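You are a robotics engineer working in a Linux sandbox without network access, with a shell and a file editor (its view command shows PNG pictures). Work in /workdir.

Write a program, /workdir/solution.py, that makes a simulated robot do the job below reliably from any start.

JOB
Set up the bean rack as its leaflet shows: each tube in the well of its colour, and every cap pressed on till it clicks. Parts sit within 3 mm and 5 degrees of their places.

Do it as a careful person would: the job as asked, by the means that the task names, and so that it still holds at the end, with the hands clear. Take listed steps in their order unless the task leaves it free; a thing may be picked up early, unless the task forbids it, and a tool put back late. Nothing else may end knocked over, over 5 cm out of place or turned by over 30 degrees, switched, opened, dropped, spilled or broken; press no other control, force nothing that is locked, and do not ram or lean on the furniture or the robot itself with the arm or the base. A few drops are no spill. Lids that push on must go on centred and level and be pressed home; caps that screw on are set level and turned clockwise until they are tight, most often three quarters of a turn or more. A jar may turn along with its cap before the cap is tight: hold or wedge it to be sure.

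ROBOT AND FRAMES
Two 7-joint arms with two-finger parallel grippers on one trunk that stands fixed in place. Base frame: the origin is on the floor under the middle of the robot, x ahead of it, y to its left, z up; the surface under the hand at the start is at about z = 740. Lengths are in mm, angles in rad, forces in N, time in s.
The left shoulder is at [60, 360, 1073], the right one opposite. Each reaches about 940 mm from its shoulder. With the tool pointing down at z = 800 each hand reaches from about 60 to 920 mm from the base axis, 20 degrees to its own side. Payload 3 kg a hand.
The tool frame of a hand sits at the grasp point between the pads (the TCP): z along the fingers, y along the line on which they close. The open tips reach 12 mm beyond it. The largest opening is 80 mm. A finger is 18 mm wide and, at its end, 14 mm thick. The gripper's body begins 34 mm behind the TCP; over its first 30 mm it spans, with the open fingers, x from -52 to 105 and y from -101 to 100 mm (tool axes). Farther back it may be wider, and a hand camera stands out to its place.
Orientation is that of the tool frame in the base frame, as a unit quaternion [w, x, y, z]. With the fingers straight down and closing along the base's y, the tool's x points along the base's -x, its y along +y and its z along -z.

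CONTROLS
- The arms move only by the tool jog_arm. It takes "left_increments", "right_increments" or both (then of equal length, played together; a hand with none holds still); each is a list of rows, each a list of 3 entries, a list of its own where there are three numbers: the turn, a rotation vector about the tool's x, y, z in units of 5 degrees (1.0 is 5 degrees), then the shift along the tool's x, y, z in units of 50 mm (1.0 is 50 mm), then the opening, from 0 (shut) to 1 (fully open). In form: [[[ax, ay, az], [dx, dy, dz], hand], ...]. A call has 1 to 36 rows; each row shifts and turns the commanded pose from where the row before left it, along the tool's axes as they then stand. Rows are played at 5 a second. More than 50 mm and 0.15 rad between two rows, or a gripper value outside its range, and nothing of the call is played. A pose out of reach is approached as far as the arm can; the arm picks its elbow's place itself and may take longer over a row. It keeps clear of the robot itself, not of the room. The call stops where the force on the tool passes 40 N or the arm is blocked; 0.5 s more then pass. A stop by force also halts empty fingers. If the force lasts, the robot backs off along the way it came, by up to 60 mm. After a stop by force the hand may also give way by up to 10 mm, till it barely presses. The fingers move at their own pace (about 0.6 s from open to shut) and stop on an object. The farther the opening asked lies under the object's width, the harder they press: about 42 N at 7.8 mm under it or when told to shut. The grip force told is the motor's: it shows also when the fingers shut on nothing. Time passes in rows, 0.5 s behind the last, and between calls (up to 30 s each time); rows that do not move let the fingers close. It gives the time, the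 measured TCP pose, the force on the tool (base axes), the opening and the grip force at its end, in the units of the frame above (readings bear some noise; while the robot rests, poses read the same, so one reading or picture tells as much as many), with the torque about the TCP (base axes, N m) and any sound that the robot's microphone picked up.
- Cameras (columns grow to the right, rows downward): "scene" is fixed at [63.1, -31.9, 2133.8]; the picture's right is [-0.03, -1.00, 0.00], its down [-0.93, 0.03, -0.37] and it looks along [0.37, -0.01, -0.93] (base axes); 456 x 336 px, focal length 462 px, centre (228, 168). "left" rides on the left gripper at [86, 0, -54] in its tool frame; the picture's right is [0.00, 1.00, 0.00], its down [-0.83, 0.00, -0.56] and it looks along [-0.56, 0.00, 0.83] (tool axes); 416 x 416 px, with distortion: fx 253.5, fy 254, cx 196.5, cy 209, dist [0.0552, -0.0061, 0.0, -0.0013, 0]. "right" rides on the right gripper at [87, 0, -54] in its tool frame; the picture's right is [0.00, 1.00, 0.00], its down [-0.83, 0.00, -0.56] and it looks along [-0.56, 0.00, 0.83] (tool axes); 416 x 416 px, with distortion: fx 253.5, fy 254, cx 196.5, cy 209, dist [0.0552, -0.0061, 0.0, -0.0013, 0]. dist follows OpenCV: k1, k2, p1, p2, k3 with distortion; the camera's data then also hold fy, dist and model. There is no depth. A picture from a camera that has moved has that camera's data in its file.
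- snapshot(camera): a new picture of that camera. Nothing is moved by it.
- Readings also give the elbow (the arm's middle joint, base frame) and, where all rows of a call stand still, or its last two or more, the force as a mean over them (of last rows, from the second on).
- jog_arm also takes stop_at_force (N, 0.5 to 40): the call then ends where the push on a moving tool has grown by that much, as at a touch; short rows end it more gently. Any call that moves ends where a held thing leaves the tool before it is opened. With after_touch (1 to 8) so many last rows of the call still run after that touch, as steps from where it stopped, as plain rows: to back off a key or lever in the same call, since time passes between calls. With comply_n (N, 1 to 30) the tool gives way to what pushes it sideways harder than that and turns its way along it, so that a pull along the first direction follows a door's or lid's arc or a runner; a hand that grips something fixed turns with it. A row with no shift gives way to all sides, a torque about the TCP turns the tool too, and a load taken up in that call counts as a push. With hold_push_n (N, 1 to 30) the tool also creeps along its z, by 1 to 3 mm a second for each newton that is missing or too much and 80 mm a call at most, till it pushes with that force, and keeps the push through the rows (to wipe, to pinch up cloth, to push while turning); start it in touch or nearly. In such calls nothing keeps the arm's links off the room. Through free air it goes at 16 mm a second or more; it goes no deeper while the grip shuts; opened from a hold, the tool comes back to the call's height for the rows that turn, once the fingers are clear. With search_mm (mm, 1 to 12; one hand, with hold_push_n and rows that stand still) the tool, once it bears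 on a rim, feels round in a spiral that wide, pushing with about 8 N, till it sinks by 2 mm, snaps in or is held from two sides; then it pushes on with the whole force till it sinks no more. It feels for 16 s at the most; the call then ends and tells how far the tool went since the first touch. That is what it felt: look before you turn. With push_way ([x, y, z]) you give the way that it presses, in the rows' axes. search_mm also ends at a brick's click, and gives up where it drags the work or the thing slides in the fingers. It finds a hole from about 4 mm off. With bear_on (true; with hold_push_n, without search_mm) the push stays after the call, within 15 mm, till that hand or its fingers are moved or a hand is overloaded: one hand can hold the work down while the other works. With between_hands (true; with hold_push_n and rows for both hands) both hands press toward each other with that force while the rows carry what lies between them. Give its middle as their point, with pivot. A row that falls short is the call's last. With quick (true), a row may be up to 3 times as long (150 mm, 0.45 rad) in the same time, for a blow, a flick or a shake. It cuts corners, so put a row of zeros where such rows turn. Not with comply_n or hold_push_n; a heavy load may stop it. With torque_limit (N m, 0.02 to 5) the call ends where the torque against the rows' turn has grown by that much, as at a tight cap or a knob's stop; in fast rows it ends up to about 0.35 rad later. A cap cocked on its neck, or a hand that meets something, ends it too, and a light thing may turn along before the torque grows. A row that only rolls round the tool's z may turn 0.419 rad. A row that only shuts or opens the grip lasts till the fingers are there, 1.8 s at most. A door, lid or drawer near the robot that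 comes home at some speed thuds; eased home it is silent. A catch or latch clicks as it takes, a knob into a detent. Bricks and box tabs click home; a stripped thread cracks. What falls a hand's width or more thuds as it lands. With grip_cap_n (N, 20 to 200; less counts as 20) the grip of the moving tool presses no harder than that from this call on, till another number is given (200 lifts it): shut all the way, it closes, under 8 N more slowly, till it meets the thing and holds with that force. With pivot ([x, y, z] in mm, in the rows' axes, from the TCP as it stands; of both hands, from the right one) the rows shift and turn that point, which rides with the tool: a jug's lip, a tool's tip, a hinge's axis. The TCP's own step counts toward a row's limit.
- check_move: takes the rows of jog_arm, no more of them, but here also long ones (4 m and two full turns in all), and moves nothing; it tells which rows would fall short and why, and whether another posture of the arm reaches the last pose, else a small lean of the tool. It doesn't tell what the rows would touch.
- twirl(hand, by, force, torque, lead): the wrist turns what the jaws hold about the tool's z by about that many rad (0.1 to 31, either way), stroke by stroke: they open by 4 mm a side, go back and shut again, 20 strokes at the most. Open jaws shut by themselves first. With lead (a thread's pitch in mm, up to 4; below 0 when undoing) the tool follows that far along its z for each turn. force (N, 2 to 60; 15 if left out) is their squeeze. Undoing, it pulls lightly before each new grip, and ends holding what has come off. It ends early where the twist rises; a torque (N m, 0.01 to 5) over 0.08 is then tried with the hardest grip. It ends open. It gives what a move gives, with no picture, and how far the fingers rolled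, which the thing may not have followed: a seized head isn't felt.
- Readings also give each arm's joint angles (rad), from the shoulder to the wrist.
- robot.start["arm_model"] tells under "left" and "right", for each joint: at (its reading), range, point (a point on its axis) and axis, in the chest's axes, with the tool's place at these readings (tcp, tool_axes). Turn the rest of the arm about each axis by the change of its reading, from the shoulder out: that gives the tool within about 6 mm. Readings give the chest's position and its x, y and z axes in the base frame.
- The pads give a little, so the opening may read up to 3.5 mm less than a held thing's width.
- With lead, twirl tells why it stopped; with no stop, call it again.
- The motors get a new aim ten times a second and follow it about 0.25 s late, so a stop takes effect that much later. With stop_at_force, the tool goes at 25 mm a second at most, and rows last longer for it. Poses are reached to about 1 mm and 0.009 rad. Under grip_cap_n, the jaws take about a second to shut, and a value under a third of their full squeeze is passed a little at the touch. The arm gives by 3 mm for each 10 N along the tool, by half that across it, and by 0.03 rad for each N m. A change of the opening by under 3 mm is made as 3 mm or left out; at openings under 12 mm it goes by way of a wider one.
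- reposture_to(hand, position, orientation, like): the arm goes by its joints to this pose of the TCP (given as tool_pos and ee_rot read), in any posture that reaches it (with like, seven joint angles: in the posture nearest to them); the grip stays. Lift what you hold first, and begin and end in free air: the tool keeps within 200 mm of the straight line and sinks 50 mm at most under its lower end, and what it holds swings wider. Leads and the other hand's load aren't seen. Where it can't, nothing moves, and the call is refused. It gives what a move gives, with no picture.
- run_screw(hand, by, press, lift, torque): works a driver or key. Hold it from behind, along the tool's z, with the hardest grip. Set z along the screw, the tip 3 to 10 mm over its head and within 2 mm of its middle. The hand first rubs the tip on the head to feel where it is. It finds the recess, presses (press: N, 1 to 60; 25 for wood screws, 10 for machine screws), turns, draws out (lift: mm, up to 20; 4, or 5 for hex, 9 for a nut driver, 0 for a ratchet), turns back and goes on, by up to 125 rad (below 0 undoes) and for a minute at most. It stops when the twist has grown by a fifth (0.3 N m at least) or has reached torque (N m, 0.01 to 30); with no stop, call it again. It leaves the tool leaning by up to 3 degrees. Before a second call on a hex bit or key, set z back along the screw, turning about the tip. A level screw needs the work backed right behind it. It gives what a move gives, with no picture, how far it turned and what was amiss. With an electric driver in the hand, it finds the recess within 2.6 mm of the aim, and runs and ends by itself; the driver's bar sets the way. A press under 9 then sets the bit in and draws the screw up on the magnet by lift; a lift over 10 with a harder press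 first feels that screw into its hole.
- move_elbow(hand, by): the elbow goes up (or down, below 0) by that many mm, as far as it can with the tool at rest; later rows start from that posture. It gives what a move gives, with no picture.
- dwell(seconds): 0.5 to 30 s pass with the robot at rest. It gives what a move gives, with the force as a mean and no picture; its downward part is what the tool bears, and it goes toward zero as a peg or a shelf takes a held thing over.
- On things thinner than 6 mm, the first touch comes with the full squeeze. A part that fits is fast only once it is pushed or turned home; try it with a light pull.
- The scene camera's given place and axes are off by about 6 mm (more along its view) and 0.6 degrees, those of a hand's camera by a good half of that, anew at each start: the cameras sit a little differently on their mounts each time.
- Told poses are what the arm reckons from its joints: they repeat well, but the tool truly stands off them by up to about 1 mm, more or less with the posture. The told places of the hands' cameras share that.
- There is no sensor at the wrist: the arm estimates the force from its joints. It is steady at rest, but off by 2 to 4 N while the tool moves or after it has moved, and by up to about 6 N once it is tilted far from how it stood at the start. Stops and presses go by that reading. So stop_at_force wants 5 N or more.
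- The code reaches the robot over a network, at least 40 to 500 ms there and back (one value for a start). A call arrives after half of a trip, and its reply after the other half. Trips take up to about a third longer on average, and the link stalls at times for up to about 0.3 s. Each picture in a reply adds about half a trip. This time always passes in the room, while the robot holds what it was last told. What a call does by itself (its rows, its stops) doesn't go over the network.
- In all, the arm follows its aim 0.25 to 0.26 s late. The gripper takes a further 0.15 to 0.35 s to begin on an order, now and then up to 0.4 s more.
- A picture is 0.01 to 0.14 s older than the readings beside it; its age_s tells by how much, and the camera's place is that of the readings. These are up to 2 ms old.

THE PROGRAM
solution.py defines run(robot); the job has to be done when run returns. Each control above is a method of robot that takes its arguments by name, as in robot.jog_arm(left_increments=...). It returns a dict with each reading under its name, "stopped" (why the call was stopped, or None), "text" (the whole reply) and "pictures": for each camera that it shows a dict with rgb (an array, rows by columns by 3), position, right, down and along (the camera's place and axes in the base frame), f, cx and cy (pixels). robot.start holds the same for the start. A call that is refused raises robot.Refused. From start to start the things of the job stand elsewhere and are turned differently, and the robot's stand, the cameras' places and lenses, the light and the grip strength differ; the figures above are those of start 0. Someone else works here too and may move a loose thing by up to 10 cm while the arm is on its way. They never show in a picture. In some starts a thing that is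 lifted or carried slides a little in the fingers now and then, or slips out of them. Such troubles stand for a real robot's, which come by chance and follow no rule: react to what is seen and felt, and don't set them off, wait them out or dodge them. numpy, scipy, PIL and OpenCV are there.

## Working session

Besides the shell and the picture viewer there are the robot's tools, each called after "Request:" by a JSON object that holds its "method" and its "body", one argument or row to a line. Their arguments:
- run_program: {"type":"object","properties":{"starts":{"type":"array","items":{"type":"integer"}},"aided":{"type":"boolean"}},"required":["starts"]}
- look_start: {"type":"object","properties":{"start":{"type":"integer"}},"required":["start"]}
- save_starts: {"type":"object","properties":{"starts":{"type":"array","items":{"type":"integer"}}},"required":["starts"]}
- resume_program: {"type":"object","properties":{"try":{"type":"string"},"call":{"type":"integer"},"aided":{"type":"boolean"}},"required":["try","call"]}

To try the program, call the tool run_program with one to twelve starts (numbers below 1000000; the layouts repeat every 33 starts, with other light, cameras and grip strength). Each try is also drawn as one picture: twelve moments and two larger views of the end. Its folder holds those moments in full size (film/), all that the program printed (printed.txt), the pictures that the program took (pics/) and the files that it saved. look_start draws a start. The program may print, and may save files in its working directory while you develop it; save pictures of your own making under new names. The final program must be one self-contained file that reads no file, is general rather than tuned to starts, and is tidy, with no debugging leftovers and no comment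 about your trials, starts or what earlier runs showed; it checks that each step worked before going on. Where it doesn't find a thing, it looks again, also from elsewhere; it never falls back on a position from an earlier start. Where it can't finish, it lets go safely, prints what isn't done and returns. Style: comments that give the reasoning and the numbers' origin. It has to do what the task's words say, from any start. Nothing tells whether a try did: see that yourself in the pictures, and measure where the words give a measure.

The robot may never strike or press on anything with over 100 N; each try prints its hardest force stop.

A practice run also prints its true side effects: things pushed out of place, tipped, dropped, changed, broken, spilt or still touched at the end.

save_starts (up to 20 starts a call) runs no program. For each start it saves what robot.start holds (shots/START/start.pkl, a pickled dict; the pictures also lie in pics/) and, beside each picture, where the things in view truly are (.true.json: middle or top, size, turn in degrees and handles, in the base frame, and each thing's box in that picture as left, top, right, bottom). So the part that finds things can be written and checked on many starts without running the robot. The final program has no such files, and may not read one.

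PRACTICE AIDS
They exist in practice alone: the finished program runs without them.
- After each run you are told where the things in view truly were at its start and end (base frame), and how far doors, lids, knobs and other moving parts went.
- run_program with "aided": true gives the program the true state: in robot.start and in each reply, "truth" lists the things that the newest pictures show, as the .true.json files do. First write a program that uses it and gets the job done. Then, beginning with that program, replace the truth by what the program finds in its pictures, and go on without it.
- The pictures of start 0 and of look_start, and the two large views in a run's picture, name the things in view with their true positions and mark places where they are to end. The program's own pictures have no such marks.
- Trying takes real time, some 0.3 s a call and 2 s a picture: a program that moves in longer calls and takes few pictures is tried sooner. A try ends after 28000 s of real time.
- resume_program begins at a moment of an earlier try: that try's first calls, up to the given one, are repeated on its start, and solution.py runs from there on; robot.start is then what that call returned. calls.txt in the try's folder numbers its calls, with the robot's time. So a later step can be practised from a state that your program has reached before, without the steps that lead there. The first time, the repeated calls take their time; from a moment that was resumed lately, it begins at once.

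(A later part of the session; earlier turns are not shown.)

Request:
{"method": "run_program", "body": {
  "starts": [78,79,80,81,82,83,84,85,86,87,88,89],
  "aided": true
}}

```text
start 78: the program ran to its end; ended at 1300 s after 560 calls; force stops 0; side effects: none; picture: runs/018_start78/film.png
truly, at the start (base frame, mm): bean rack base middle [799.0, 50.0, 788.0], turned -90.0 degrees; oak guide bar middle [665.0, 50.0, 770.0], turned -90.0 degrees; red bean tube middle [562.0, 165.0, 788.0], turned 116.0 degrees; yellow bean tube middle [668.0, 409.0, 755.0], turned 177.0 degrees; green bean tube middle [630.0, 364.0, 788.0], turned 129.0 degrees; blue bean tube middle [854.0, 270.0, 803.0], turned 50.0 degrees; purple bean tube middle [861.0, 403.0, 755.0], turned -5.0 degrees; tube cap middle [800.0, -161.0, 765.0], turned 57.0 degrees; tube cap middle [598.0, -8.0, 758.0], turned 159.0 degrees; tube cap middle [725.0, -116.0, 765.0], turned -176.0 degrees; tube cap middle [763.0, -287.0, 749.0], turned 150.0 degrees; tube cap middle [656.0, -256.0, 757.0], turned -64.0 degrees; red napkin middle [703.0, -429.0, 748.0], its own corners [[672.0, -302.0, 741.0], [741.0, -484.0, 754.0], [719.0, -382.0, 755.0], [830.0, -435.0, 749.0]], 36% lying open; bean rack leaflet middle [1004.0, -225.0, 873.0], turned -87.0 degrees; rack parts board middle [740.0, 50.0, 752.0], turned -90.0 degrees
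truly, at the end (base frame, mm): bean rack base middle [429.0, 0.0, 772.0], turned -90.0 degrees; oak guide bar middle [434.0, 0.0, 797.0], turned -90.0 degrees; red bean tube middle [434.0, 100.0, 800.0], turned 101.0 degrees; yellow bean tube middle [434.0, 50.0, 800.0], turned 24.0 degrees; green bean tube middle [434.0, -1.0, 800.0], turned 100.0 degrees; blue bean tube middle [434.0, -49.0, 800.0], turned -25.0 degrees; purple bean tube middle [434.0, -100.0, 800.0], turned -154.0 degrees; tube cap middle [434.0, 100.0, 842.0], turned 86.0 degrees; tube cap middle [434.0, -49.0, 842.0], turned 89.0 degrees; tube cap middle [434.0, 50.0, 842.0], turned -147.0 degrees; tube cap middle [434.0, -1.0, 842.0], turned -164.0 degrees; tube cap middle [656.0, -256.0, 757.0], turned -64.0 degrees; rack parts board middle [740.0, 50.0, 752.0], turned -90.0 degrees; red napkin middle [703.0, -429.0, 748.0], its own corners [[672.0, -302.0, 741.0], [741.0, -484.0, 754.0], [719.0, -382.0, 755.0], [830.0, -435.0, 749.0]], 36% lying open
Looking again, as the cap for the purple tube is not where it was
Looking again, as the cap for the purple tube is not where it was
Looking again, as the cap for the purple tube is not where it was
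Looking again, as the cap for the purple tube is not where it was
Looking again, as the cap for the purple tube is not where it was
Looking again, as the cap for the purple tube is not where it was
Looking again, as the cap for the purple tube is not where it was
Looking again, as the fingers missed the cap for the purple tube
Looking again, as the cap for the purple tube is not where it was
call cap

start 79: the program ran to its end; ended at 678 s after 277 calls; force stops 0; side effects: none; picture: runs/018_start79/film.png
truly, at the start (base frame, mm): bean rack base middle [772.0, 21.0, 787.0], turned -6.0 degrees; oak guide bar middle [571.0, -47.0, 770.0], turned -90.0 degrees; red bean tube middle [567.0, 210.0, 804.0], turned -168.0 degrees; yellow bean tube middle [688.0, -79.0, 803.0], turned -44.0 degrees; green bean tube middle [473.0, 63.0, 788.0], turned 131.0 degrees; blue bean tube middle [831.0, 277.0, 755.0], turned 125.0 degrees; purple bean tube middle [678.0, 239.0, 803.0], turned -115.0 degrees; tube cap middle [526.0, -318.0, 765.0], turned -95.0 degrees; tube cap middle [736.0, -333.0, 765.0], turned 79.0 degrees; tube cap middle [503.0, -155.0, 758.0], turned -119.0 degrees; tube cap middle [711.0, -273.0, 765.0], turned -3.0 degrees; tube cap middle [581.0, -255.0, 765.0], turned 52.0 degrees; rack parts board middle [646.0, -48.0, 752.0], turned -90.0 degrees; red napkin middle [603.0, -529.0, 748.0], its own corners [[572.0, -402.0, 741.0], [641.0, -584.0, 754.0], [619.0, -482.0, 755.0], [730.0, -535.0, 749.0]], 36% lying open
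truly, at the end (base frame, mm): bean rack base middle [335.0, 4.0, 772.0], turned -90.0 degrees; oak guide bar middle [341.0, 4.0, 797.0], turned -90.0 degrees; red bean tube middle [341.0, 104.0, 800.0], turned 162.0 degrees; yellow bean tube middle [341.0, 53.0, 800.0], turned -15.0 degrees; green bean tube middle [340.0, 4.0, 799.0], turned 116.0 degrees; blue bean tube middle [341.0, -46.0, 800.0], turned -93.0 degrees; purple bean tube middle [340.0, -96.0, 800.0], turned 170.0 degrees; tube cap middle [340.0, 4.0, 842.0], turned -35.0 degrees; tube cap middle [341.0, 104.0, 842.0], turned 94.0 degrees; tube cap middle [341.0, 53.0, 842.0], turned -168.0 degrees; tube cap middle [341.0, -46.0, 842.0], turned 28.0 degrees; tube cap middle [340.0, -96.0, 842.0], turned 81.0 degrees
Looking again, as the red tube does not seem to sit right
The rack is set up, and all five caps have clicked.

start 80: the program ran to its end; ended at 719 s after 326 calls; force stops 0; side effects: none; picture: runs/018_start80/film.png
truly, at the start (base frame, mm): bean rack base middle [749.0, 2.0, 788.0], turned -89.0 degrees; oak guide bar middle [615.0, 1.0, 770.0], turned -89.0 degrees; red bean tube middle [673.0, 213.0, 804.0], turned 73.0 degrees; yellow bean tube middle [888.0, 199.0, 755.0], turned -92.0 degrees; green bean tube middle [485.0, 176.0, 755.0], turned -92.0 degrees; blue bean tube middle [871.0, 277.0, 755.0], turned -91.0 degrees; purple bean tube middle [770.0, 210.0, 803.0], turned 12.0 degrees; tube cap middle [715.0, -272.0, 765.0], turned 69.0 degrees; tube cap middle [549.0, -99.0, 758.0], turned -138.0 degrees; tube cap middle [758.0, -179.0, 765.0], turned 61.0 degrees; tube cap middle [569.0, -275.0, 765.0], turned 115.0 degrees;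 tube cap middle [568.0, -183.0, 765.0], turned 44.0 degrees; rack parts board middle [690.0, 1.0, 752.0], turned -89.0 degrees; red napkin middle [653.0, -479.0, 748.0], its own corners [[622.0, -352.0, 741.0], [691.0, -534.0, 754.0], [669.0, -432.0, 755.0], [780.0, -485.0, 749.0]], 36% lying open; bean rack leaflet middle [943.0, -268.0, 873.0], turned -90.0 degrees
truly, at the end (base frame, mm): bean rack base middle [380.0, -2.0, 772.0], turned -89.0 degrees; oak guide bar middle [386.0, -2.0, 797.0], turned -89.0 degrees; red bean tube middle [385.0, 99.0, 800.0], turned 42.0 degrees; yellow bean tube middle [387.0, 49.0, 800.0], turned -168.0 degrees; green bean tube middle [387.0, -2.0, 800.0], turned -79.0 degrees; blue bean tube middle [387.0, -51.0, 800.0], turned -131.0 degrees; purple bean tube middle [388.0, -101.0, 800.0], turned -32.0 degrees; tube cap middle [387.0, 49.0, 842.0], turned 100.0 degrees; tube cap middle [387.0, -2.0, 842.0], turned 159.0 degrees; tube cap middle [385.0, 99.0, 842.0], turned 105.0 degrees; tube cap middle [387.0, -51.0, 842.0], turned 147.0 degrees; tube cap middle [388.0, -101.0, 842.0], turned 59.0 degrees; red napkin middle [653.0, -479.0, 748.0], its own corners [[622.0, -352.0, 741.0], [691.0, -534.0, 754.0], [669.0, -432.0, 755.0], [780.0, -485.0, 749.0]], 36% lying open
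Looking again, as the yellow tube is not where it was
The rack is set up, and all five caps have clicked.

start 81: the program ran to its end; ended at 764 s after 347 calls; force stops 0; side effects: none; picture: runs/018_start81/film.png
truly, at the start (base frame, mm): bean rack base middle [758.0, 173.0, 788.0], turned -89.0 degrees; oak guide bar middle [565.0, 100.0, 770.0], turned -90.0 degrees; red bean tube middle [443.0, 169.0, 755.0], turned 91.0 degrees; yellow bean tube middle [726.0, 450.0, 755.0], turned 5.0 degrees; green bean tube middle [621.0, 253.0, 804.0], turned -6.0 degrees; blue bean tube middle [626.0, 125.0, 804.0], turned -152.0 degrees; purple bean tube middle [434.0, 105.0, 755.0], turned -91.0 degrees; tube cap middle [506.0, -189.0, 757.0], turned 89.0 degrees; tube cap middle [678.0, -125.0, 765.0], turned 3.0 degrees; tube cap middle [465.0, -33.0, 749.0], turned -78.0 degrees; tube cap middle [561.0, -170.0, 765.0], turned 31.0 degrees; tube cap middle [616.0, -83.0, 765.0], turned -101.0 degrees; bean rack leaflet middle [910.0, -170.0, 873.0], turned -90.0 degrees; rack parts board middle [640.0, 100.0, 752.0], turned -90.0 degrees; red napkin middle [603.0, -379.0, 748.0], its own corners [[572.0, -252.0, 741.0], [641.0, -434.0, 754.0], [619.0, -332.0, 755.0], [730.0, -385.0, 749.0]], 36% lying open
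truly, at the end (base frame, mm): bean rack base middle [314.0, -1.0, 772.0], turned -90.0 degrees; oak guide bar middle [319.0, -1.0, 797.0], turned -90.0 degrees; red bean tube middle [319.0, 99.0, 800.0], turned 115.0 degrees; yellow bean tube middle [319.0, 49.0, 799.0], turned 169.0 degrees; green bean tube middle [320.0, -1.0, 800.0], turned -51.0 degrees; blue bean tube middle [318.0, -51.0, 800.0], turned 176.0 degrees; purple bean tube middle [319.0, -102.0, 800.0], turned -58.0 degrees; tube cap middle [319.0, 49.0, 842.0], turned 122.0 degrees; tube cap middle [319.0, 99.0, 842.0], turned 47.0 degrees; tube cap middle [319.0, -102.0, 842.0], turned 167.0 degrees; tube cap middle [318.0, -51.0, 842.0], turned 60.0 degrees; tube cap middle [320.0, -1.0, 842.0], turned -71.0 degrees; red napkin middle [603.0, -379.0, 748.0], its own corners [[572.0, -252.0, 741.0], [641.0, -434.0, 754.0], [619.0, -332.0, 755.0], [730.0, -385.0, 749.0]], 36% lying open
Looking again, as the cap for the red tube is not where it was
The rack is set up, and all five caps have clicked.

start 82: the program ran to its end; ended at 1444 s after 560 calls; force stops 0; side effects: br tube1 on the floor; picture: runs/018_start82/film.png
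truly, at the start (base frame, mm): bean rack base middle [735.0, 1.0, 788.0], turned 93.0 degrees; oak guide bar middle [565.0, -50.0, 770.0], turned -90.0 degrees; red bean tube middle [541.0, 268.0, 788.0], turned 148.0 degrees; yellow bean tube middle [441.0, -31.0, 755.0], turned -92.0 degrees; green bean tube middle [477.0, 62.0, 788.0], turned 64.0 degrees; blue bean tube middle [629.0, 48.0, 804.0], turned -103.0 degrees; purple bean tube middle [831.0, 216.0, 755.0], turned -84.0 degrees; tube cap middle [497.0, -102.0, 758.0], turned -68.0 degrees; tube cap middle [517.0, -345.0, 758.0], turned 58.0 degrees; tube cap middle [623.0, -240.0, 765.0], turned 60.0 degrees; tube cap middle [711.0, -309.0, 765.0], turned 89.0 degrees; tube cap middle [527.0, -241.0, 765.0], turned -91.0 degrees; bean rack leaflet middle [909.0, -275.0, 873.0], turned -92.0 degrees; rack parts board middle [640.0, -50.0, 752.0], turned -90.0 degrees; red napkin middle [603.0, -529.0, 748.0], its own corners [[572.0, -402.0, 741.0], [641.0, -584.0, 754.0], [619.0, -482.0, 755.0], [730.0, -535.0, 749.0]], 36% lying open
truly, at the end (base frame, mm): bean rack base middle [341.0, 125.0, 772.0], turned 90.0 degrees; oak guide bar middle [395.0, 125.0, 752.0], turned -90.0 degrees; red bean tube middle [444.0, 555.0, 754.0], turned 90.0 degrees; green bean tube middle [336.0, -156.0, 755.0], turned -93.0 degrees; blue bean tube middle [629.0, 48.0, 804.0], turned -104.0 degrees; purple bean tube middle [831.0, 216.0, 755.0], turned -84.0 degrees; tube cap middle [476.0, -340.0, 749.0], turned -168.0 degrees; tube cap middle [525.0, -368.0, 749.0], turned 73.0 degrees; tube cap middle [623.0, -240.0, 765.0], turned 60.0 degrees; tube cap middle [711.0, -309.0, 765.0], turned 89.0 degrees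; tube cap middle [527.0, -241.0, 765.0], turned -91.0 degrees; bean rack leaflet middle [909.0, -275.0, 873.0], turned -92.0 degrees; red napkin middle [603.0, -529.0, 748.0], its own corners [[572.0, -402.0, 741.0], [641.0, -584.0, 754.0], [619.0, -482.0, 755.0], [730.0, -535.0, 749.0]], 36% lying open; rack parts board middle [640.0, -50.0, 752.0], turned -90.0 degrees
Looking again, as the base has left the fingers
Looking again, as the guide bar has left the fingers
Looking again, as there is no way to take the guide bar
Looking again, as the red tube has left the fingers
Looking again, as the guide bar is out of reach
Looking again, as the guide bar is out of reach
Looking again, as the guide bar is out of reach
Looking again, as the guide bar is out of reach
call cap

start 83: the program ran to its end; ended at 636 s after 256 calls; force stops 0; side effects: none; picture: runs/018_start83/film.png
truly, at the start (base frame, mm): bean rack base middle [791.0, -37.0, 788.0], turned 98.0 degrees; oak guide bar middle [615.0, -50.0, 770.0], turned -90.0 degrees; red bean tube middle [512.0, 91.0, 788.0], turned -147.0 degrees; yellow bean tube middle [498.0, -73.0, 755.0], turned 89.0 degrees; green bean tube middle [666.0, 255.0, 788.0], turned -26.0 degrees; blue bean tube middle [784.0, 305.0, 755.0], turned -1.0 degrees; purple bean tube middle [723.0, 214.0, 803.0], turned 0.0 degrees; tube cap middle [775.0, -240.0, 765.0], turned 90.0 degrees; tube cap middle [548.0, -146.0, 758.0], turned 81.0 degrees; tube cap middle [618.0, -238.0, 765.0], turned 44.0 degrees; tube cap middle [701.0, -229.0, 765.0], turned -39.0 degrees; tube cap middle [583.0, -308.0, 765.0], turned 129.0 degrees; red napkin middle [653.0, -529.0, 748.0], its own corners [[622.0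, -402.0, 741.0], [691.0, -584.0, 754.0], [669.0, -482.0, 755.0], [780.0, -535.0, 749.0]], 36% lying open; rack parts board middle [690.0, -50.0, 752.0], turned -90.0 degrees; bean rack leaflet middle [960.0, -320.0, 873.0], turned -90.0 degrees
truly, at the end (base frame, mm): bean rack base middle [391.0, -1.0, 772.0], turned 90.0 degrees; oak guide bar middle [385.0, -1.0, 797.0], turned -90.0 degrees; red bean tube middle [385.0, -101.0, 800.0], turned -177.0 degrees; yellow bean tube middle [386.0, -52.0, 799.0], turned -56.0 degrees; green bean tube middle [386.0, -1.0, 799.0], turned -100.0 degrees; blue bean tube middle [386.0, 48.0, 799.0], turned 141.0 degrees; purple bean tube middle [386.0, 98.0, 800.0], turned -30.0 degrees; tube cap middle [386.0, -52.0, 842.0], turned 121.0 degrees; tube cap middle [385.0, -101.0, 842.0], turned 123.0 degrees; tube cap middle [386.0, 48.0, 842.0], turned 75.0 degrees; tube cap middle [386.0, 98.0, 842.0], turned 7.0 degrees; tube cap middle [386.0, -1.0, 842.0], turned 176.0 degrees
The rack is set up, and all five caps have clicked.

start 84: the program ran to its end; ended at 627 s after 270 calls; force stops 0; side effects: none; picture: runs/018_start84/film.png
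truly, at the start (base frame, mm): bean rack base middle [733.0, 40.0, 788.0], turned -88.0 degrees; oak guide bar middle [565.0, 50.0, 770.0], turned -90.0 degrees; red bean tube middle [494.0, 320.0, 788.0], turned -117.0 degrees; yellow bean tube middle [736.0, 322.0, 803.0], turned -44.0 degrees; green bean tube middle [461.0, 260.0, 788.0], turned 54.0 degrees; blue bean tube middle [644.0, 161.0, 803.0], turned -119.0 degrees; purple bean tube middle [716.0, 266.0, 803.0], turned -134.0 degrees; tube cap middle [497.0, -217.0, 758.0], turned 19.0 degrees; tube cap middle [637.0, -226.0, 765.0], turned 167.0 degrees; tube cap middle [620.0, -104.0, 765.0], turned 179.0 degrees; tube cap middle [498.0, -51.0, 758.0], turned -93.0 degrees; tube cap middle [652.0, 103.0, 765.0], turned 77.0 degrees; rack parts board middle [640.0, 50.0, 752.0], turned -90.0 degrees; bean rack leaflet middle [910.0, -220.0, 873.0], turned -90.0 degrees; red napkin middle [603.0, -429.0, 748.0], its own corners [[572.0, -302.0, 741.0], [641.0, -484.0, 754.0], [619.0, -382.0, 755.0], [730.0, -435.0, 749.0]], 36% lying open
truly, at the end (base frame, mm): bean rack base middle [326.0, 6.0, 772.0], turned -88.0 degrees; oak guide bar middle [333.0, 7.0, 797.0], turned -88.0 degrees; red bean tube middle [329.0, 107.0, 800.0], turned -146.0 degrees; yellow bean tube middle [331.0, 56.0, 800.0], turned -75.0 degrees; green bean tube middle [332.0, 7.0, 800.0], turned 26.0 degrees; blue bean tube middle [335.0, -43.0, 800.0], turned -148.0 degrees; purple bean tube middle [337.0, -94.0, 800.0], turned -178.0 degrees; tube cap middle [329.0, 107.0, 842.0], turned 92.0 degrees; tube cap middle [332.0, 7.0, 842.0], turned -161.0 degrees; tube cap middle [335.0, -43.0, 842.0], turned -165.0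 degrees; tube cap middle [331.0, 56.0, 842.0], turned -139.0 degrees; tube cap middle [337.0, -94.0, 842.0], turned 49.0 degrees; red napkin middle [603.0, -429.0, 748.0], its own corners [[572.0, -302.0, 741.0], [641.0, -484.0, 754.0], [619.0, -382.0, 755.0], [730.0, -435.0, 749.0]], 36% lying open
Looking again, as the guide bar does not seem to sit right
The rack is set up, and all five caps have clicked.

start 85: the program ran to its end; ended at 519 s after 249 calls; force stops 0; side effects: none; picture: runs/018_start85/film.png
truly, at the start (base frame, mm): bean rack base middle [699.0, 100.0, 788.0], turned -90.0 degrees; oak guide bar middle [565.0, 100.0, 770.0], turned -90.0 degrees; red bean tube middle [524.0, 310.0, 804.0], turned -64.0 degrees; yellow bean tube middle [762.0, 371.0, 803.0], turned 176.0 degrees; green bean tube middle [589.0, 410.0, 788.0], turned 33.0 degrees; blue bean tube middle [655.0, 276.0, 803.0], turned 6.0 degrees; purple bean tube middle [840.0, 260.0, 755.0], turned 87.0 degrees; tube cap middle [498.0, -78.0, 758.0], turned 92.0 degrees; tube cap middle [455.0, -154.0, 749.0], turned 107.0 degrees; tube cap middle [713.0, -101.0, 765.0], turned 28.0 degrees; tube cap middle [736.0, -189.0, 765.0], turned -77.0 degrees; tube cap middle [637.0, -80.0, 765.0], turned 152.0 degrees; rack parts board middle [640.0, 100.0, 752.0], turned -90.0 degrees
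truly, at the end (base frame, mm): bean rack base middle [329.0, 1.0, 772.0], turned -90.0 degrees; oak guide bar middle [335.0, 1.0, 797.0], turned -90.0 degrees; red bean tube middle [334.0, 102.0, 800.0], turned -95.0 degrees; yellow bean tube middle [334.0, 52.0, 800.0], turned 86.0 degrees; green bean tube middle [335.0, 2.0, 800.0], turned 15.0 degrees; blue bean tube middle [334.0, -48.0, 800.0], turned -37.0 degrees; purple bean tube middle [335.0, -98.0, 800.0], turned -34.0 degrees; tube cap middle [334.0, 52.0, 842.0], turned 33.0 degrees; tube cap middle [335.0, -98.0, 842.0], turned 20.0 degrees; tube cap middle [335.0, 2.0, 842.0], turned 85.0 degrees; tube cap middle [334.0, 102.0, 842.0], turned 12.0 degrees; tube cap middle [334.0, -48.0, 842.0], turned 169.0 degrees; red napkin middle [603.0, -379.0, 748.0], its own corners [[572.0, -252.0, 741.0], [641.0, -434.0, 754.0], [619.0, -332.0, 755.0], [730.0, -385.0, 749.0]], 36% lying open
The rack is set up, and all five caps have clicked.

start 86: the program ran to its end; ended at 861 s after 347 calls; force stops 0; side effects: none; picture: runs/018_start86/film.png
truly, at the start (base frame, mm): bean rack base middle [718.0, 50.0, 788.0], turned -86.0 degrees; oak guide bar middle [565.0, 0.0, 770.0], turned -90.0 degrees; red bean tube middle [521.0, 350.0, 755.0], turned 1.0 degrees; yellow bean tube middle [752.0, 224.0, 803.0], turned 83.0 degrees; green bean tube middle [430.0, 171.0, 755.0], turned -87.0 degrees; blue bean tube middle [836.0, 285.0, 755.0], turned -89.0 degrees; purple bean tube middle [673.0, 353.0, 755.0], turned 178.0 degrees; tube cap middle [690.0, -262.0, 765.0], turned -93.0 degrees; tube cap middle [629.0, -179.0, 765.0], turned -162.0 degrees; tube cap middle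 [578.0, -348.0, 750.0], turned -143.0 degrees; tube cap middle [621.0, -43.0, 765.0], turned -91.0 degrees; tube cap middle [458.0, -269.0, 749.0], turned 92.0 degrees; rack parts board middle [640.0, 0.0, 752.0], turned -90.0 degrees; bean rack leaflet middle [895.0, -241.0, 873.0], turned -89.0 degrees; red napkin middle [603.0, -479.0, 748.0], its own corners [[572.0, -353.0, 740.0], [641.0, -534.0, 754.0], [619.0, -432.0, 755.0], [730.0, -485.0, 749.0]], 36% lying open
truly, at the end (base frame, mm): bean rack base middle [330.0, 0.0, 772.0], turned -90.0 degrees; oak guide bar middle [336.0, -1.0, 797.0], turned -90.0 degrees; red bean tube middle [336.0, 100.0, 800.0], turned -163.0 degrees; yellow bean tube middle [336.0, 50.0, 800.0], turned 36.0 degrees; green bean tube middle [336.0, 0.0, 800.0], turned -35.0 degrees; blue bean tube middle [336.0, -51.0, 800.0], turned 117.0 degrees; purple bean tube middle [336.0, -101.0, 800.0], turned -34.0 degrees; tube cap middle [336.0, 100.0, 842.0], turned -48.0 degrees; tube cap middle [336.0, 50.0, 842.0], turned -116.0 degrees; tube cap middle [336.0, -101.0, 842.0], turned 173.0 degrees; tube cap middle [336.0, 0.0, 842.0], turned -63.0 degrees; tube cap middle [336.0, -51.0, 842.0], turned -62.0 degrees; red napkin middle [603.0, -479.0, 748.0], its own corners [[571.0, -351.0, 741.0], [641.0, -534.0, 754.0], [619.0, -432.0, 755.0], [730.0, -485.0, 749.0]], 36% lying open
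Looking again, as the fingers missed the cap for the yellow tube
The rack is set up, and all five caps have clicked.

start 87: the program ran to its end; ended at 975 s after 438 calls; force stops 0; side effects: none; picture: runs/018_start87/film.png
truly, at the start (base frame, mm): bean rack base middle [722.0, 39.0, 788.0], turned 96.0 degrees; oak guide bar middle [564.0, 21.0, 770.0], turned -89.0 degrees; red bean tube middle [441.0, 186.0, 755.0], turned -92.0 degrees; yellow bean tube middle [753.0, 219.0, 803.0], turned -116.0 degrees; green bean tube middle [490.0, 73.0, 788.0], turned -119.0 degrees; blue bean tube middle [655.0, 282.0, 803.0], turned -180.0 degrees; purple bean tube middle [760.0, 274.0, 803.0], turned 70.0 degrees; tube cap middle [608.0, -217.0, 765.0], turned -17.0 degrees; tube cap middle [732.0, -280.0, 758.0], turned -155.0 degrees; tube cap middle [624.0, -111.0, 765.0], turned -167.0 degrees; tube cap middle [495.0, 20.0, 758.0], turned -82.0 degrees; tube cap middle [534.0, -202.0, 765.0], turned 148.0 degrees; rack parts board middle [639.0, 22.0, 752.0], turned -89.0 degrees; bean rack leaflet middle [898.0, -330.0, 873.0], turned -92.0 degrees; red napkin middle [603.0, -479.0, 748.0], its own corners [[572.0, -352.0, 741.0], [641.0, -534.0, 754.0], [619.0, -432.0, 755.0], [730.0, -485.0, 749.0]], 36% lying open
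truly, at the end (base frame, mm): bean rack base middle [339.0, 20.0, 772.0], turned 91.0 degrees; oak guide bar middle [334.0, 20.0, 797.0], turned -89.0 degrees; red bean tube middle [335.0, -81.0, 800.0], turned 17.0 degrees; yellow bean tube middle [335.0, -31.0, 800.0], turned 79.0 degrees; green bean tube middle [334.0, 20.0, 799.0], turned -131.0 degrees; blue bean tube middle [334.0, 70.0, 800.0], turned 136.0 degrees; purple bean tube middle [332.0, 121.0, 800.0], turned 11.0 degrees; tube cap middle [334.0, 20.0, 842.0], turned 27.0 degrees; tube cap middle [332.0, 121.0, 842.0], turned -60.0 degrees; tube cap middle [335.0, -31.0, 842.0], turned -151.0 degrees; tube cap middle [335.0, -81.0, 842.0], turned -36.0 degrees; tube cap middle [334.0, 70.0, 842.0], turned -166.0 degrees; red napkin middle [603.0, -479.0, 748.0], its own corners [[572.0, -352.0, 741.0], [641.0, -534.0, 754.0], [619.0, -432.0, 755.0], [730.0, -485.0, 749.0]], 36% lying open; bean rack leaflet middle [898.0, -330.0, 873.0], turned -92.0 degrees
Looking again, as the yellow tube has left the fingers
Looking again, as the blue tube has left the fingers
Looking again, as the seat of the cap for the blue tube is not where it was
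Looking again, as the cap for the purple tube was not found
The rack is set up, and all five caps have clicked.

start 88: the program ran to its end; ended at 708 s after 341 calls; force stops 0; side effects: none; picture: runs/018_start88/film.png
truly, at the start (base frame, mm): bean rack base middle [801.0, 89.0, 788.0], turned -89.0 degrees; oak guide bar middle [667.0, 87.0, 770.0], turned -89.0 degrees; red bean tube middle [547.0, 312.0, 755.0], turned 99.0 degrees; yellow bean tube middle [827.0, 358.0, 803.0], turned 94.0 degrees; green bean tube middle [722.0, 203.0, 804.0], turned -20.0 degrees; blue bean tube middle [735.0, 449.0, 755.0], turned -176.0 degrees; purple bean tube middle [746.0, 284.0, 803.0], turned -80.0 degrees; tube cap middle [713.0, -105.0, 765.0], turned 83.0 degrees; tube cap middle [755.0, -193.0, 765.0], turned 169.0 degrees; tube cap middle [835.0, -175.0, 765.0], turned -163.0 degrees; tube cap middle [631.0, -115.0, 765.0], turned -83.0 degrees; tube cap middle [720.0, 117.0, 765.0], turned 2.0 degrees; red napkin middle [703.0, -379.0, 748.0], its own corners [[672.0, -252.0, 741.0], [741.0, -434.0, 754.0], [719.0, -332.0, 755.0], [830.0, -385.0, 749.0]], 36% lying open; rack parts board middle [742.0, 88.0, 752.0], turned -89.0 degrees
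truly, at the end (base frame, mm): bean rack base middle [445.0, 134.0, 772.0], turned -89.0 degrees; oak guide bar middle [452.0, 135.0, 797.0], turned -89.0 degrees; red bean tube middle [450.0, 234.0, 800.0], turned -108.0 degrees; yellow bean tube middle [451.0, 184.0, 800.0], turned 66.0 degrees; green bean tube middle [452.0, 135.0, 800.0], turned -49.0 degrees; blue bean tube middle [452.0, 85.0, 800.0], turned -78.0 degrees; purple bean tube middle [453.0, 35.0, 800.0], turned -124.0 degrees; tube cap middle [452.0, 85.0, 842.0], turned 115.0 degrees; tube cap middle [450.0, 234.0, 842.0], turned -175.0 degrees; tube cap middle [452.0, 135.0, 842.0], turned -102.0 degrees; tube cap middle [453.0, 35.0, 842.0], turned -68.0 degrees; tube cap middle [451.0, 184.0, 842.0], turned -13.0 degrees; red napkin middle [703.0, -379.0, 748.0], its own corners [[672.0, -252.0, 741.0], [741.0, -434.0, 754.0], [719.0, -332.0, 755.0], [830.0, -385.0, 749.0]], 36% lying open
Looking again, as the base has left the fingers
Looking again, as the fingers missed the cap for the yellow tube
The rack is set up, and all five caps have clicked.

start 89: the program ran to its end; ended at 681 s after 337 calls; force stops 0; side effects: none; picture: runs/018_start89/film.png
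truly, at the start (base frame, mm): bean rack base middle [688.0, 14.0, 788.0], turned -91.0 degrees; oak guide bar middle [554.0, 17.0, 770.0], turned -91.0 degrees; red bean tube middle [483.0, 151.0, 788.0], turned 74.0 degrees; yellow bean tube middle [750.0, 213.0, 803.0], turned -162.0 degrees; green bean tube middle [537.0, 228.0, 804.0], turned 158.0 degrees; blue bean tube middle [755.0, 298.0, 803.0], turned 1.0 degrees; purple bean tube middle [699.0, 248.0, 803.0], turned -126.0 degrees; tube cap middle [709.0, -177.0, 765.0], turned 89.0 degrees; tube cap middle [672.0, -290.0, 757.0], turned -108.0 degrees; tube cap middle [657.0, -185.0, 765.0], turned 87.0 degrees; tube cap middle [535.0, -287.0, 757.0], turned -130.0 degrees; tube cap middle [571.0, -175.0, 765.0], turned -36.0 degrees; bean rack leaflet middle [891.0, -270.0, 873.0], turned -93.0 degrees; rack parts board middle [629.0, 15.0, 752.0], turned -91.0 degrees; red napkin middle [603.0, -479.0, 748.0], its own corners [[572.0, -352.0, 741.0], [641.0, -534.0, 754.0], [619.0, -432.0, 755.0], [730.0, -485.0, 749.0]], 36% lying open
truly, at the end (base frame, mm): bean rack base middle [319.0, -2.0, 772.0], turned -91.0 degrees; oak guide bar middle [324.0, -2.0, 797.0], turned -91.0 degrees; red bean tube middle [326.0, 98.0, 800.0], turned 72.0 degrees; yellow bean tube middle [325.0, 48.0, 800.0], turned -179.0 degrees; green bean tube middle [325.0, -3.0, 800.0], turned 110.0 degrees; blue bean tube middle [323.0, -52.0, 800.0], turned -104.0 degrees; purple bean tube middle [322.0, -103.0, 800.0], turned -172.0 degrees; tube cap middle [325.0, 48.0, 842.0], turned 147.0 degrees; tube cap middle [325.0, -3.0, 842.0], turned -89.0 degrees; tube cap middle [326.0, 98.0, 842.0], turned 144.0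 degrees; tube cap middle [323.0, -52.0, 842.0], turned -93.0 degrees; tube cap middle [322.0, -103.0, 842.0], turned -7.0 degrees; red napkin middle [603.0, -479.0, 748.0], its own corners [[572.0, -352.0, 741.0], [641.0, -534.0, 754.0], [619.0, -432.0, 755.0], [730.0, -485.0, 749.0]], 36% lying open
Looking again, as the cap for the yellow tube is not where it was
Looking again, as the cap for the green tube is not where it was
Looking again, as the cap for the blue tube is not where it was
The rack is set up, and all five caps have clicked.
```

```bash
cd /workdir && wc -l src/*.py && ls runs | tail -30 && cat src/a_head.py src/a_parts.py
```

```text
  119 src/a_head.py
   57 src/a_parts.py
  114 src/b_arms.py
  281 src/c_vision.py
  307 src/d_find.py
  202 src/e_room.py
  239 src/f_plan.py
  518 src/g_job.py
 1837 total
013_start0
014_start0
015_start0
016_start0
016_start1
016_start4
017_start66
017_start67
017_start68
017_start69
017_start70
017_start71
017_start72
017_start73
017_start74
017_start75
017_start76
017_start77
018_start78
018_start79
018_start80
018_start81
018_start82
018_start83
018_start84
018_start85
018_start86
018_start87
018_start88
018_start89
"""Sets up the bean rack in the leaflet's order: base, guide bar, tubes, caps.

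Lengths are in mm, forces in N, angles in rad. Poses are 4 x 4 matrices in the robot's base frame.
"""
import itertools
from collections import namedtuple
from contextlib import suppress
from functools import lru_cache

import cv2
import numpy as np
from scipy.ndimage import gaussian_filter1d, maximum_filter
from scipy.spatial.transform import Rotation

HANDS = ("left", "right")
SIDE = {"left": 1, "right": -1}
OTHER = {"left": "right", "right": "left"}
X, Y, Z = np.eye(3)
DOWN = np.diag([-1.0, 1.0, -1.0])  # fingers down, camera on the robot's side
DEG = np.pi / 180


class Trouble(Exception):
    """A step did not work out."""


# ---------------------------------------------------------------- geometry

def unit(v):
    return v / (np.linalg.norm(v, axis=-1, keepdims=True) + 1e-12)


def turn(rotvec):
    return cv2.Rodrigues(np.asarray(rotvec, float))[0]


def rotvec(R):
    return Rotation.from_matrix(R).as_rotvec()


def pose(position=(0, 0, 0), R=np.eye(3)):
    T = np.eye(4)
    T[:3, :3], T[:3, 3] = R, position
    return T


def nudge(step):
    """The pose of a six-vector: a shift, then a rotation vector."""
    return pose(step[:3], turn(step[3:]))


def inverse(T):
    return pose(-T[:3, :3].T @ T[:3, 3], T[:3, :3].T)


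def apply(T, points):
    return np.asarray(points, float) @ T[:3, :3].T + T[:3, 3]


def shifted(T, by):
    return pose(T[:3, 3] + by, T[:3, :3])


def distance(A, B):
    return np.linalg.norm(A[:3, 3] - B[:3, 3])


def angle_between(A, B):
    return np.linalg.norm(rotvec(A[:3, :3].T @ B[:3, :3]))


def swing(a, b):
    """The rotation vector of the shortest turn from direction a to direction b."""
    axis = np.cross(a, b)
    return unit(axis) * np.arctan2(np.linalg.norm(axis), a @ b)


def axes(z, x):
    """A rotation with this z axis and its x axis as near to x as can be."""
    z = unit(np.asarray(z, float))
    x = unit(x - z * (z @ x))
    return np.column_stack([x, np.cross(z, x), z])


def heading(yaw):
    return np.array([np.cos(yaw), np.sin(yaw), 0.0])


def tool_pose(position, yaw=0.0, tilt=0.0):
    """Fingers down, turned about the vertical, then tilted about their closing line (above 0: camera up)."""
    return pose(position, turn(Z * yaw) @ DOWN @ turn(Y * tilt))


def lean_and_yaw(T):
    lean = swing(-Z, T[:3, 2])
    x = turn(-lean) @ T[:3, 0]
    return lean, np.arctan2(-x[1], -x[0])


def lean_of(tool):
    return np.arccos(np.clip(-tool[2, 2], -1, 1))


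def wrapped(angle):
    return (angle + np.pi) % (2 * np.pi) - np.pi


def segment(A, B, step, long_way=False):
    """Poses from A (left out) to B, a row apart. The wrist may roll the long way round."""
    (lean_a, yaw_a), (lean_b, yaw_b) = lean_and_yaw(A), lean_and_yaw(B)
    roll = wrapped(yaw_b - yaw_a)
    if long_way:
        roll -= np.sign(roll) * 2 * np.pi
    way = B[:3, 3] - A[:3, 3]
    angle = abs(roll) + np.linalg.norm(lean_b - lean_a)
    count = int(np.ceil(max(1, np.linalg.norm(way) / step, angle / 0.14)))  # a row may turn 0.15 rad
    return [pose(A[:3, 3] + way * t, turn(lean_a + (lean_b - lean_a) * t) @ turn(Z * (yaw_a + roll * t)) @ DOWN)
            for t in np.arange(1, count + 1) / count]


# ---------------------------------------------------------------- the things of the job
# All sizes were measured in calibrated hand-camera pictures.

TABLE = 740.0
BOARD = TABLE + 16
BOARD_HALF = (290.0, 130.0)  # the board's origin is in the middle of its upper face; its y points away from the robot
LEAFLET_HALF_WIDTH, LEAFLET_LENGTH, LEAFLET_LEAN = 210.0, 297.0, 27 * DEG  # origin in the middle of its foot
COLOURS = ("red", "yellow", "green", "blue", "purple")  # the wells' order along x, and the leaflet's order
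PITCH = 50.0

# Base: origin on the wooden block, over the middle well; the labels lie towards -y.
BASE_HEIGHT = 19.0
WELL_RADIUS, WELL_DEPTH = 15.9, 7.0
BLOCK_HALF = (121.0, 23.0)
LABEL_Y, LABEL_HALF = -34.0, (21.0, 8.5)
POST_X, SHOULDER, PIN_TOP = 132.0, 32.0, 46.0

# Bar: origin in the middle of its upper face. It starts on two rests of 9 mm that are part of the board.
BAR_HALF, BAR_THICK = (143.0, 23.0), 10.0
HOLE_RADIUS, PIN_HOLE_RADIUS = 15.7, 4.6
BAR_ON_RESTS = BOARD + 9 + BAR_THICK
BAR_SEAT = pose(Z * (SHOULDER + BAR_THICK))

# Tube: origin in its middle, z towards the foil. The beans end 9 mm above the band and 22 mm below it.
TUBE_RADIUS, TUBE_HALF, FOIL_RADIUS = 15.0, 47.5, 14.4
BAND = (-22.5, 30.5)
BAND_MIDDLE = sum(BAND) / 2
REVERSED = pose(R=turn(np.pi * X))
TUBE_REVERSED = pose(2 * BAND_MIDDLE * Z) @ REVERSED  # the same band with the foil at its other end

# Cap: origin in its middle, z towards the closed end.
CAP_RADIUS, CAP_BORE, CAP_HALF = 18.0, 15.6, 9.0
CAP_SEAT = pose(Z * (TUBE_HALF + 4 - CAP_HALF))  # once it has clicked, its top lies 4 mm over the foil
LEANING_TILT = 35 * DEG  # within 5 degrees, when it leans from the table on the board's edge
LEANING_HEIGHT = TABLE + CAP_RADIUS * np.sin(LEANING_TILT) + CAP_HALF * np.cos(LEANING_TILT)

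# Bands and labels as (hue in degrees, its tolerance, least saturation). Wood has hue 30 and stays under 0.6.
PAINT = {"red": (2, 14, 0.48), "yellow": (46, 13, 0.68), "green": (118, 38, 0.3),
         "blue": (222, 20, 0.44), "purple": (282, 28, 0.3)}


def well_x(colour):
    return PITCH * (COLOURS.index(colour) - 2)


def hand_boxes(gap):
    """The hand in its tool frame, as (low corner, high corner): tips and shanks of the fingers, then the rest."""
    fingers = [((-9, 0, -7), (9, 15, 12)), ((-10, 6, -17), (10, 22, -7)), ((-11, 10, -36), (11, 28, -17))]
    boxes = [np.sort((np.array(box) + Y * gap / 2) * (1, side, 1), axis=0) for box in fingers for side in (-1, 1)]
    return boxes + [np.array(box, float) for box in (
        ((-28, -102, -105), (28, 102, -34)),    # body
        ((-53, -16, -72), (-28, 16, -35)),      # box on its back
        ((28, -7, -100), (76, 7, -68)),         # camera stalk
        ((72, -16, -90), (106, 16, -42)),       # camera
        ((-60, -60, -170), (60, 60, -105)))]    # flange
```

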